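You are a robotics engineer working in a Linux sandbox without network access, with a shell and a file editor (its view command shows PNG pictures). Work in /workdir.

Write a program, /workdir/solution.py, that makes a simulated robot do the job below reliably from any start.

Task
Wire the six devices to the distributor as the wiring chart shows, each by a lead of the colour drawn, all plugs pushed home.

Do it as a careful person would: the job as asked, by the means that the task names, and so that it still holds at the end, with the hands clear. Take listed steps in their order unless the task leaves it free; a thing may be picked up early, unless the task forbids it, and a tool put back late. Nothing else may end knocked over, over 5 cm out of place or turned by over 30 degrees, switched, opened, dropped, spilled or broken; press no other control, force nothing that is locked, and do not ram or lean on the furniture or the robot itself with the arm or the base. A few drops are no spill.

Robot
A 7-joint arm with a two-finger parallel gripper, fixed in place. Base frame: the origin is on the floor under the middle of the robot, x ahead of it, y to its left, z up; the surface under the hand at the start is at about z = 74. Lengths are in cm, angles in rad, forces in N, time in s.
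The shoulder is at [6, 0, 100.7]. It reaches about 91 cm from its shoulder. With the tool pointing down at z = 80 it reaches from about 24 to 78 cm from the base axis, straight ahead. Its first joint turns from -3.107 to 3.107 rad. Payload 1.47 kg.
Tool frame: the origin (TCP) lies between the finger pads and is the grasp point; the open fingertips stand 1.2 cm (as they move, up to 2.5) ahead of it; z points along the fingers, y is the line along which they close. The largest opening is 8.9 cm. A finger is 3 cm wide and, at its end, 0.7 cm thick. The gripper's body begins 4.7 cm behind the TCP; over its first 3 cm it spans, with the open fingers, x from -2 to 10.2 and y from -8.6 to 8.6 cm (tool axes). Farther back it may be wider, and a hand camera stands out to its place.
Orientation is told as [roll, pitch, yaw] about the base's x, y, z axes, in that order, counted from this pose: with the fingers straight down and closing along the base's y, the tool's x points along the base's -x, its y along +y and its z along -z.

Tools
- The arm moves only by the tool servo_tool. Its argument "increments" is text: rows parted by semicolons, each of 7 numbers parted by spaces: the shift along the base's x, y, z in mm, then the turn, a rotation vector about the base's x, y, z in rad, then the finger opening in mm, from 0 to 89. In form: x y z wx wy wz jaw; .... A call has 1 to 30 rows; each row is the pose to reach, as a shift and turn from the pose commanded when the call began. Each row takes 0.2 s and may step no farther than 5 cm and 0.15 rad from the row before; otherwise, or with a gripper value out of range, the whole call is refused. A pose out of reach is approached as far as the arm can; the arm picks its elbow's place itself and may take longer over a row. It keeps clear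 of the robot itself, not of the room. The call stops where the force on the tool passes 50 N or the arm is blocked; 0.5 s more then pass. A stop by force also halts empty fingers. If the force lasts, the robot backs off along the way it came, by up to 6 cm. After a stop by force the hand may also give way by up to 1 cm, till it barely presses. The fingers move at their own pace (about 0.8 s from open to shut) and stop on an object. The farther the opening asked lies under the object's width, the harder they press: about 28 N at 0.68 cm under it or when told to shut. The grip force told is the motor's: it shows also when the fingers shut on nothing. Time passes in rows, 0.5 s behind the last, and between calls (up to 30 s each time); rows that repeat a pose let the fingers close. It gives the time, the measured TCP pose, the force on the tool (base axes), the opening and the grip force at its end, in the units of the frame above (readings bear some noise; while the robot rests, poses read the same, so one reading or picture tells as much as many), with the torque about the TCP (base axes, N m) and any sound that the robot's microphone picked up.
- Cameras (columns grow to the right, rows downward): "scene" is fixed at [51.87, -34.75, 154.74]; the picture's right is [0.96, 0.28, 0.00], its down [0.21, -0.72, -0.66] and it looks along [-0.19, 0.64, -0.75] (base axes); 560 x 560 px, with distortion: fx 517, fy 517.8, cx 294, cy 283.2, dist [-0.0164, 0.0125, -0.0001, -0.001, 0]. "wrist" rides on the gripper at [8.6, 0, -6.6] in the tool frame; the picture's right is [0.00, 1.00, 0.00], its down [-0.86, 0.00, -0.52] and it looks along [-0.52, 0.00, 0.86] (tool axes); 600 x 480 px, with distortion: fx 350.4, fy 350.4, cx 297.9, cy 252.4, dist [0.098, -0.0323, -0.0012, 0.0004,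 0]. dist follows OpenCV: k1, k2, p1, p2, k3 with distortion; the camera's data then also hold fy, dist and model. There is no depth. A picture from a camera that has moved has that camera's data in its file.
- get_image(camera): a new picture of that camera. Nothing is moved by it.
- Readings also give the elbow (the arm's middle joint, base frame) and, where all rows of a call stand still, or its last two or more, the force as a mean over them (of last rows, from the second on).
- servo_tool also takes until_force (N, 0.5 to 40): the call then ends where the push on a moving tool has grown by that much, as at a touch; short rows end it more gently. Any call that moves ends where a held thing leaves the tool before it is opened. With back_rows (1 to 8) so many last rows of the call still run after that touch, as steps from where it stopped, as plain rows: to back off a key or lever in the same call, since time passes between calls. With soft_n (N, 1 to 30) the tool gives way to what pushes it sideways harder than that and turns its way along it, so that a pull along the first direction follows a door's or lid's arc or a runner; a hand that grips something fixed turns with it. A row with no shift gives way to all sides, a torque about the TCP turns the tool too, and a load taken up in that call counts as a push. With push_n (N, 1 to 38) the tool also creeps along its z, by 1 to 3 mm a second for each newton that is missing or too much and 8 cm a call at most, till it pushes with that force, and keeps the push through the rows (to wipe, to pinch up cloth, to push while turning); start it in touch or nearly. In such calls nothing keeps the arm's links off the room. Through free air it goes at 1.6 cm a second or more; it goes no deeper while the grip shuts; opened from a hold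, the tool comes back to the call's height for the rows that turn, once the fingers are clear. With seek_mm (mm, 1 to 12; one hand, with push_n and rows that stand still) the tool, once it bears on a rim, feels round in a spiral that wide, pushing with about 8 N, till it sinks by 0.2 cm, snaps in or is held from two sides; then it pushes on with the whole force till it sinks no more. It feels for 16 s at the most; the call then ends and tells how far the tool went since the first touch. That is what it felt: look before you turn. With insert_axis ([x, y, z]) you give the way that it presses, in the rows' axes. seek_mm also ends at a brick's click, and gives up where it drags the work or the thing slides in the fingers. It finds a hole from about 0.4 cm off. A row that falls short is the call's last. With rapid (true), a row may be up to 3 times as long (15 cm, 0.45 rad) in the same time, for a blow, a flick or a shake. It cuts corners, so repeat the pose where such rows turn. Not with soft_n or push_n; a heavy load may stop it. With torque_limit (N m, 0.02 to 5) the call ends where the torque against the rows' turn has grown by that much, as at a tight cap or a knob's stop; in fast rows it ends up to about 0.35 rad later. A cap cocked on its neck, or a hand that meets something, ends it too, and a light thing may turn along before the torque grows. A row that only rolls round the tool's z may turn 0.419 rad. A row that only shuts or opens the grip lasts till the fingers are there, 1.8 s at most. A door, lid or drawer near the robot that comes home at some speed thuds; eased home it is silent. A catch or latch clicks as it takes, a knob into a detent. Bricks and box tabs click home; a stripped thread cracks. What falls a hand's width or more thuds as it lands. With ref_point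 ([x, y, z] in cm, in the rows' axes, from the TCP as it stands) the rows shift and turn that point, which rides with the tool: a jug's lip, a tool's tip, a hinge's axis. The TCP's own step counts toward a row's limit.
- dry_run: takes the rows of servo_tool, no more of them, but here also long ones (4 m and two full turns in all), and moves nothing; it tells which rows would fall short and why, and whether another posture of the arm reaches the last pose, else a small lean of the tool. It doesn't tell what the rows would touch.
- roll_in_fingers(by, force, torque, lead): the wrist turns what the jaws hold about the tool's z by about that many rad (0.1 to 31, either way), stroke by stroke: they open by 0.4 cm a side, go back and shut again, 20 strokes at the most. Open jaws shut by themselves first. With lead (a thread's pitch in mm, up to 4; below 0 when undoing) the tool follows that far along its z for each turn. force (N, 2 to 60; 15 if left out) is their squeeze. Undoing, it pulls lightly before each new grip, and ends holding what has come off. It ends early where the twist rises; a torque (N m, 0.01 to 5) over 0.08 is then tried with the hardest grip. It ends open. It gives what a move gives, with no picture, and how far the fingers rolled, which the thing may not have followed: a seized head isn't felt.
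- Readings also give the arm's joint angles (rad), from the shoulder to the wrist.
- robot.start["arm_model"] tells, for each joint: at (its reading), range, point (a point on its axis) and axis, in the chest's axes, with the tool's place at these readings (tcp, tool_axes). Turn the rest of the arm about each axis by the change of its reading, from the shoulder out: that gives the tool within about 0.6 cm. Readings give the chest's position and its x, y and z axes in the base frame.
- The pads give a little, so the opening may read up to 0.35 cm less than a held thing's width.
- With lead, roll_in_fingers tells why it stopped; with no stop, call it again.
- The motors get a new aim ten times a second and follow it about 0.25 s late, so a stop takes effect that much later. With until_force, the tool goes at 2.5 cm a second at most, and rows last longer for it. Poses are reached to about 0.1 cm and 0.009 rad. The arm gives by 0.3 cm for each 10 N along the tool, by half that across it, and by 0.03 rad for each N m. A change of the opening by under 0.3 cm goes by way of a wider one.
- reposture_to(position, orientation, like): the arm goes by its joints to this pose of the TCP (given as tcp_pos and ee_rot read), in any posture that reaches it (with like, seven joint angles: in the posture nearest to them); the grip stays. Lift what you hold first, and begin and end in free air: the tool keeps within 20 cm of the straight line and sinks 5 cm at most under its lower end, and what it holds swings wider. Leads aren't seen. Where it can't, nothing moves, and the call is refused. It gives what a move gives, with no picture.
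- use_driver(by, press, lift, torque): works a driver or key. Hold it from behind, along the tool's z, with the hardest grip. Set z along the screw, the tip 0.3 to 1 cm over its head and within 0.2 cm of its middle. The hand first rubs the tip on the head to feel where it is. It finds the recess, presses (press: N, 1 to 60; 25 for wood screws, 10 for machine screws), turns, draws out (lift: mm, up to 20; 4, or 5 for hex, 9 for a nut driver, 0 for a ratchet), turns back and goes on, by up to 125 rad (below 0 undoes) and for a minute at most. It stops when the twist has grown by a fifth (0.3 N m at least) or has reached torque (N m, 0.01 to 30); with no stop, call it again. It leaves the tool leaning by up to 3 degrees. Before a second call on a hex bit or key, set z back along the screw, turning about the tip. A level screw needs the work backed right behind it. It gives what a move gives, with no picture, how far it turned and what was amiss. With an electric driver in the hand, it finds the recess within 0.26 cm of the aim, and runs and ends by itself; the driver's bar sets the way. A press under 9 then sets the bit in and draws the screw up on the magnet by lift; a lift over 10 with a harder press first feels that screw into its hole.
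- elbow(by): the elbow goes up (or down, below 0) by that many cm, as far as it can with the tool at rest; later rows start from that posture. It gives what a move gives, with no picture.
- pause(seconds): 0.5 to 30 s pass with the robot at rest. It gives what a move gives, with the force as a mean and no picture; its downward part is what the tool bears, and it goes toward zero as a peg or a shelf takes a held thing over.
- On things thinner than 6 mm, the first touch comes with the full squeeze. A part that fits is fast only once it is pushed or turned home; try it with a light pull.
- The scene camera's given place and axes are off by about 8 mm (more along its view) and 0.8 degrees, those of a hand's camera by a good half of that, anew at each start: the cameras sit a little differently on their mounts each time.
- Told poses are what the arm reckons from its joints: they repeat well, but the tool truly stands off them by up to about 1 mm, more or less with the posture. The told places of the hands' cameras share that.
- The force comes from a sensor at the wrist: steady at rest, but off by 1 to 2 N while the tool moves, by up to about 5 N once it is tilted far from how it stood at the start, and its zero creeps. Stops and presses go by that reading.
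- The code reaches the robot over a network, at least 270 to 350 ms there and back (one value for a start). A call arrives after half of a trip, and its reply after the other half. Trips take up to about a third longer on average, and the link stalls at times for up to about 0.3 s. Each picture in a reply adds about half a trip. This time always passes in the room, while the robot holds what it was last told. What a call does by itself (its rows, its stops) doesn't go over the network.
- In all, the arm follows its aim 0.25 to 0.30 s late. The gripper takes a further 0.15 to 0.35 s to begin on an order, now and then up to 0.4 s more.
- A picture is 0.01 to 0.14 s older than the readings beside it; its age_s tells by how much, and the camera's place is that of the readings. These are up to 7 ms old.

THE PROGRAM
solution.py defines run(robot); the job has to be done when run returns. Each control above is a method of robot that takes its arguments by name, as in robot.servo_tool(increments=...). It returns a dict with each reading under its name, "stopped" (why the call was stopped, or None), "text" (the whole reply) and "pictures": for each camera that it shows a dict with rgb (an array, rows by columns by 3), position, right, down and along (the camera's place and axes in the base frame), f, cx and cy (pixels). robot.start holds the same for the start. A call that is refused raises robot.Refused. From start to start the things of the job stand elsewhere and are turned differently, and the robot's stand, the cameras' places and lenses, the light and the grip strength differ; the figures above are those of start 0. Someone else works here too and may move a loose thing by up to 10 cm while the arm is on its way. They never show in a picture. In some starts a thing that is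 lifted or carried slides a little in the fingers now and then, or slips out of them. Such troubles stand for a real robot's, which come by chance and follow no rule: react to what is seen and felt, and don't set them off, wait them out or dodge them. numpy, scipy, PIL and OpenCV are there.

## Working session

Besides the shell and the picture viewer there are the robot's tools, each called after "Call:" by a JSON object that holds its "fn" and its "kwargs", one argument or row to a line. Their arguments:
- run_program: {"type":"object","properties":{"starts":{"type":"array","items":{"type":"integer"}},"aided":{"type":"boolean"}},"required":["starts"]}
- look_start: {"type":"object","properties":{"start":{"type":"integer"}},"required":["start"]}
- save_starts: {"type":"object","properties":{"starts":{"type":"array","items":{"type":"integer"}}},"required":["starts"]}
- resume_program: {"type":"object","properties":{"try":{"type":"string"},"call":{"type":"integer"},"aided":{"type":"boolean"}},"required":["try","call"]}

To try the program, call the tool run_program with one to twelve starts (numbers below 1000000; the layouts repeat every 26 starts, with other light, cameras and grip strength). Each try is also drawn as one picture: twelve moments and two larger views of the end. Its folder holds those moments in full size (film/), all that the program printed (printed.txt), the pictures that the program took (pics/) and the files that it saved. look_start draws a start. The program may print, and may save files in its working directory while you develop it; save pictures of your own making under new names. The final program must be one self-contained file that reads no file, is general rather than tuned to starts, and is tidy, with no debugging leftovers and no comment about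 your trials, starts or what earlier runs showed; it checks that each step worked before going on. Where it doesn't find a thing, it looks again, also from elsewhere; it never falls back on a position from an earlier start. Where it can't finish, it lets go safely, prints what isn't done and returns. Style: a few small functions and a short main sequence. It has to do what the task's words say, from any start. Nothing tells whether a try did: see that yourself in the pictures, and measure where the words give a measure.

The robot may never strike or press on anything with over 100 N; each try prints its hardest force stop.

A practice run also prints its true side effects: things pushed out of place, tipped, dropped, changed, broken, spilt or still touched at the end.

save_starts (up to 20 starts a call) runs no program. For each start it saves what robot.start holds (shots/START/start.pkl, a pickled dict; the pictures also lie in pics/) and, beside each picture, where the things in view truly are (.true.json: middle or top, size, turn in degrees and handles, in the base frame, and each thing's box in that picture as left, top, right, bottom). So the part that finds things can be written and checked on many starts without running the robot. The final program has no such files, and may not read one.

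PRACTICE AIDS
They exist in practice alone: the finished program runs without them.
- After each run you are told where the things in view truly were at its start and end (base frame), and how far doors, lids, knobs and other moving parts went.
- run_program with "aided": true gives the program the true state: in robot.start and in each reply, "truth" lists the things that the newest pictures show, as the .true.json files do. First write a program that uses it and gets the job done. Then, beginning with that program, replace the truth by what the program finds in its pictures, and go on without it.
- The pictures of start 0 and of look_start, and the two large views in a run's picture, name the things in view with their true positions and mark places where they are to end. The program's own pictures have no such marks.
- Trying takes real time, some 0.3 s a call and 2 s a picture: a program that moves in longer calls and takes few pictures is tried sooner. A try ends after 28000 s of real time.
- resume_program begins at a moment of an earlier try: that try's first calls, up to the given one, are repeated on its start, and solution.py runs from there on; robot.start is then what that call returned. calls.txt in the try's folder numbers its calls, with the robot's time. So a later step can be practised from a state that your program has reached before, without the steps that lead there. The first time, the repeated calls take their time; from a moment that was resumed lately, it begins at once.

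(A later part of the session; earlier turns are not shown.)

View /workdir/tmp/m.jpg

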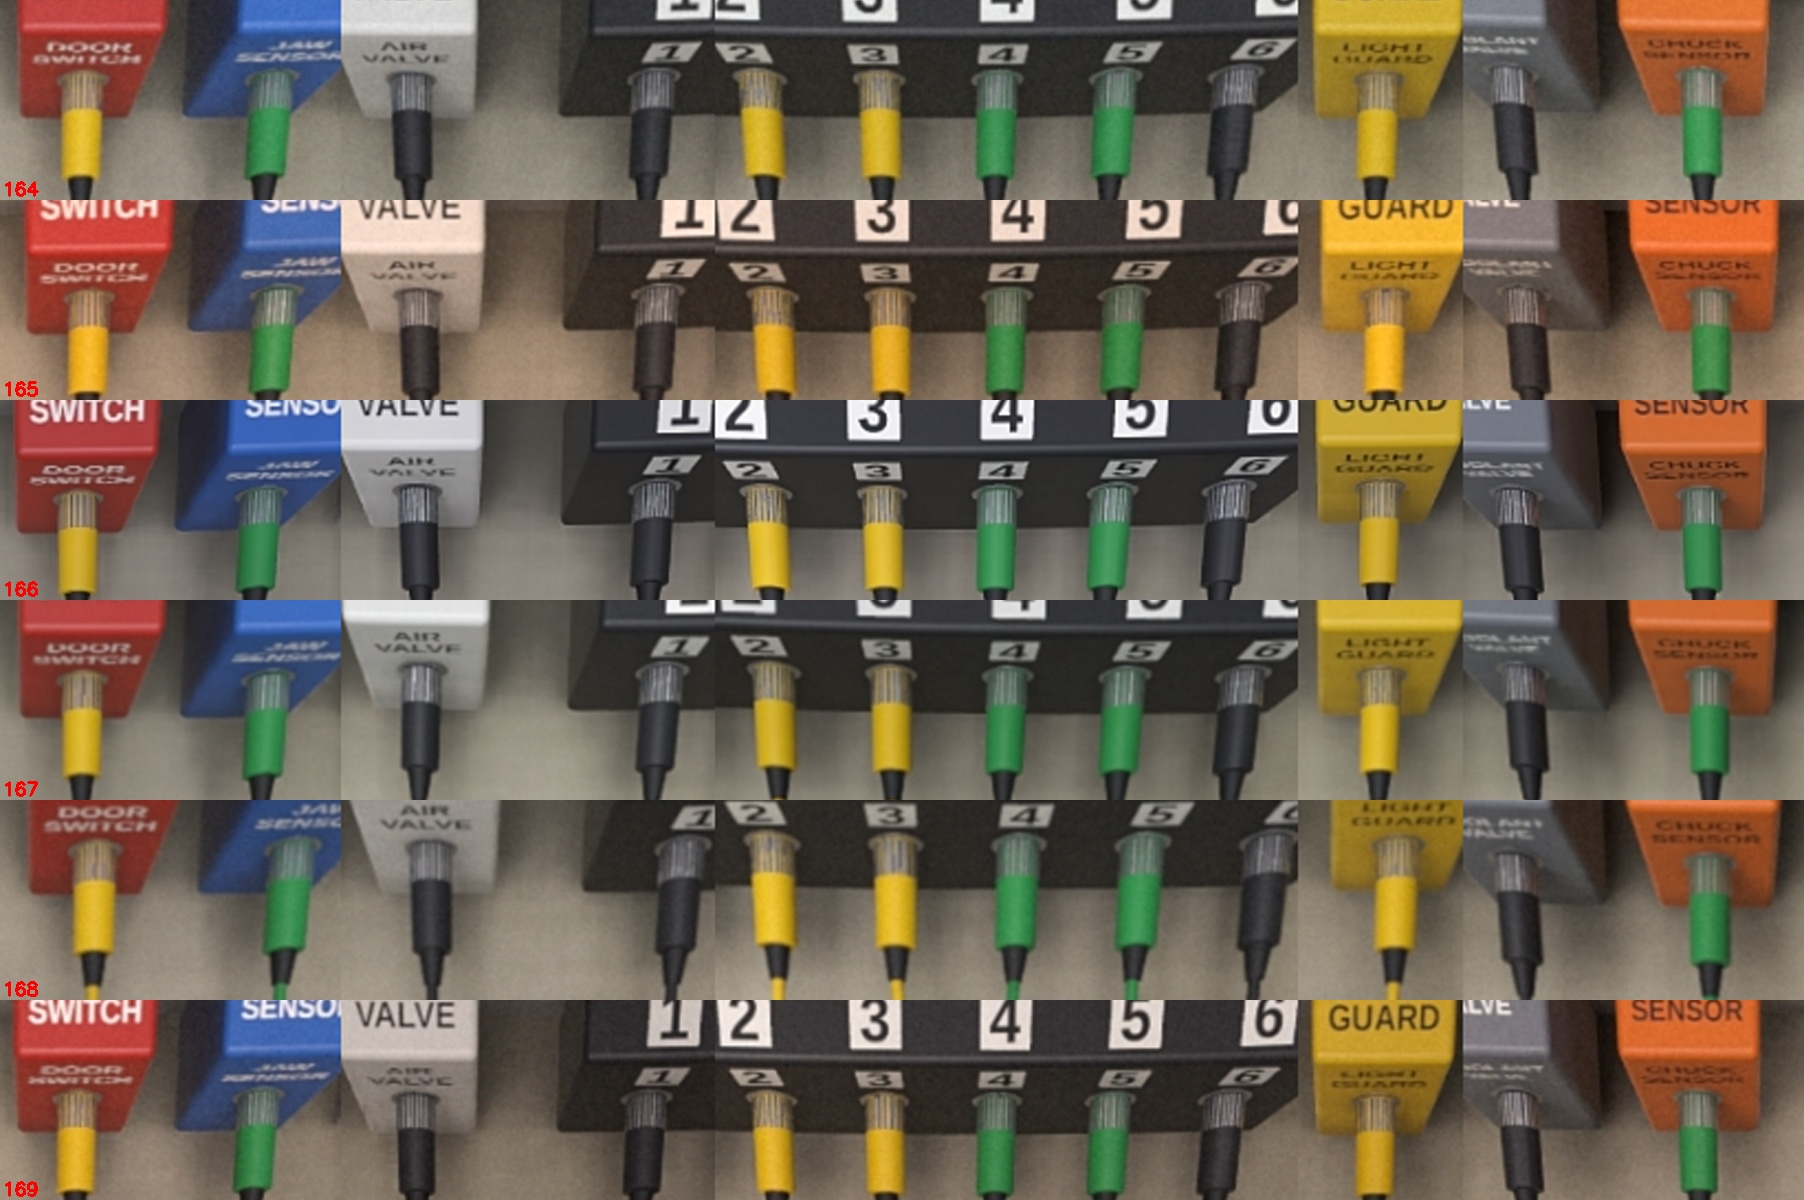

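View /workdir/tmp/n.jpg

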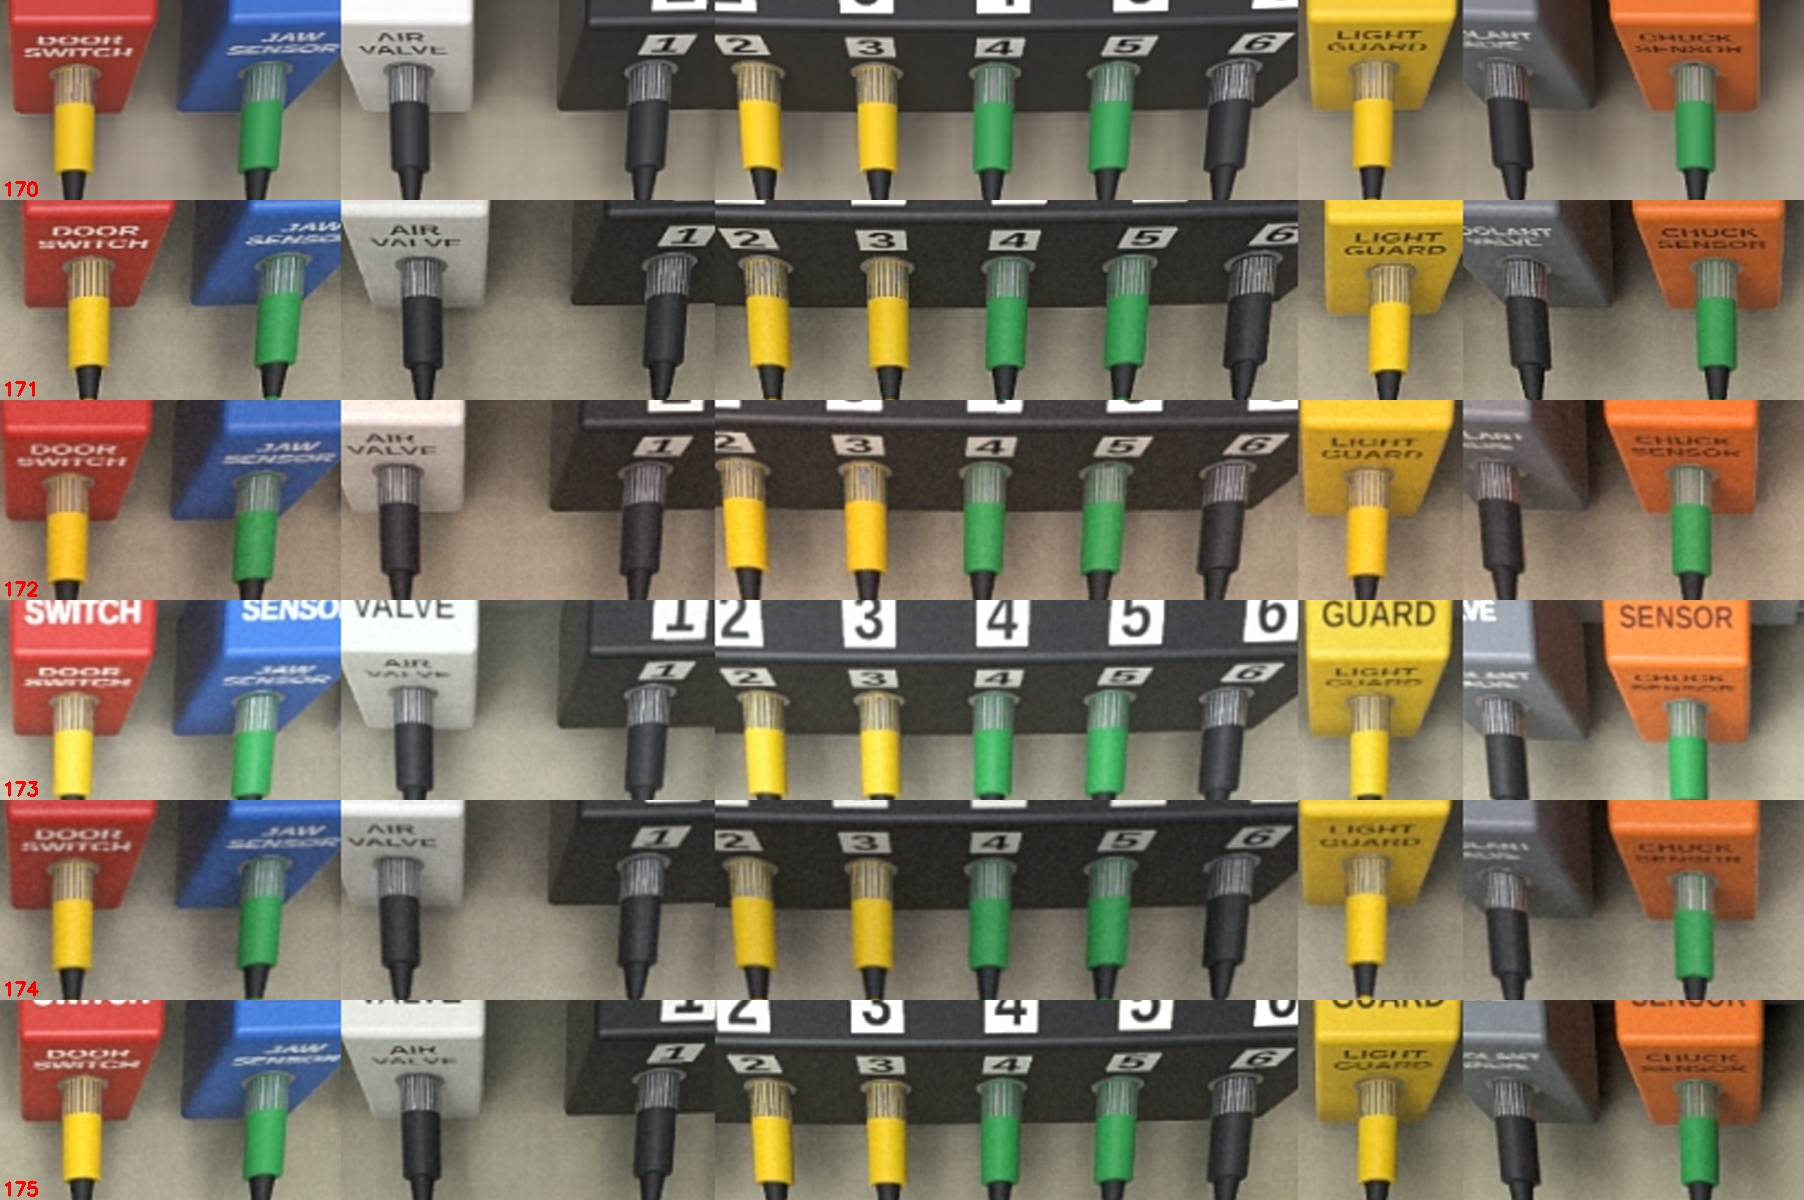

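View /workdir/tmp/p.jpg

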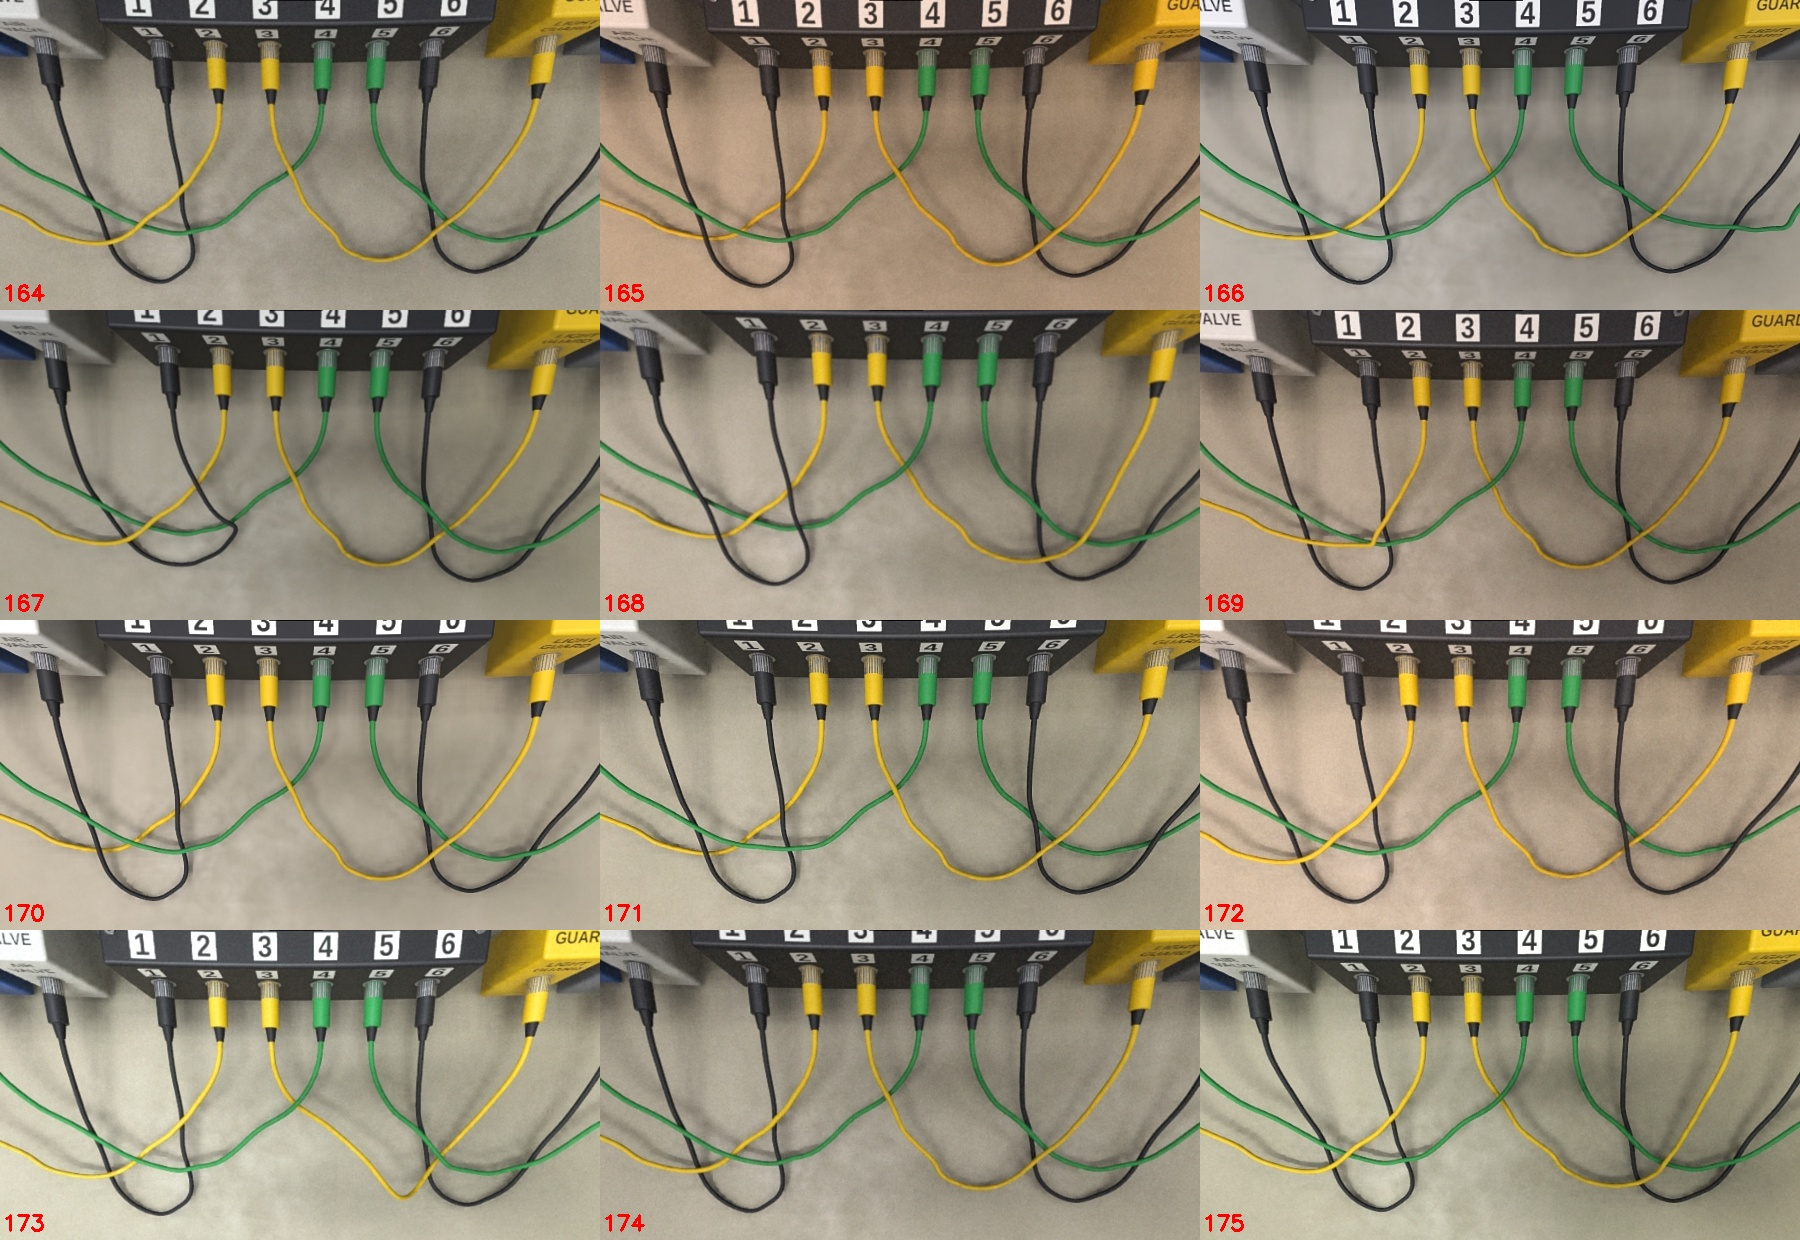

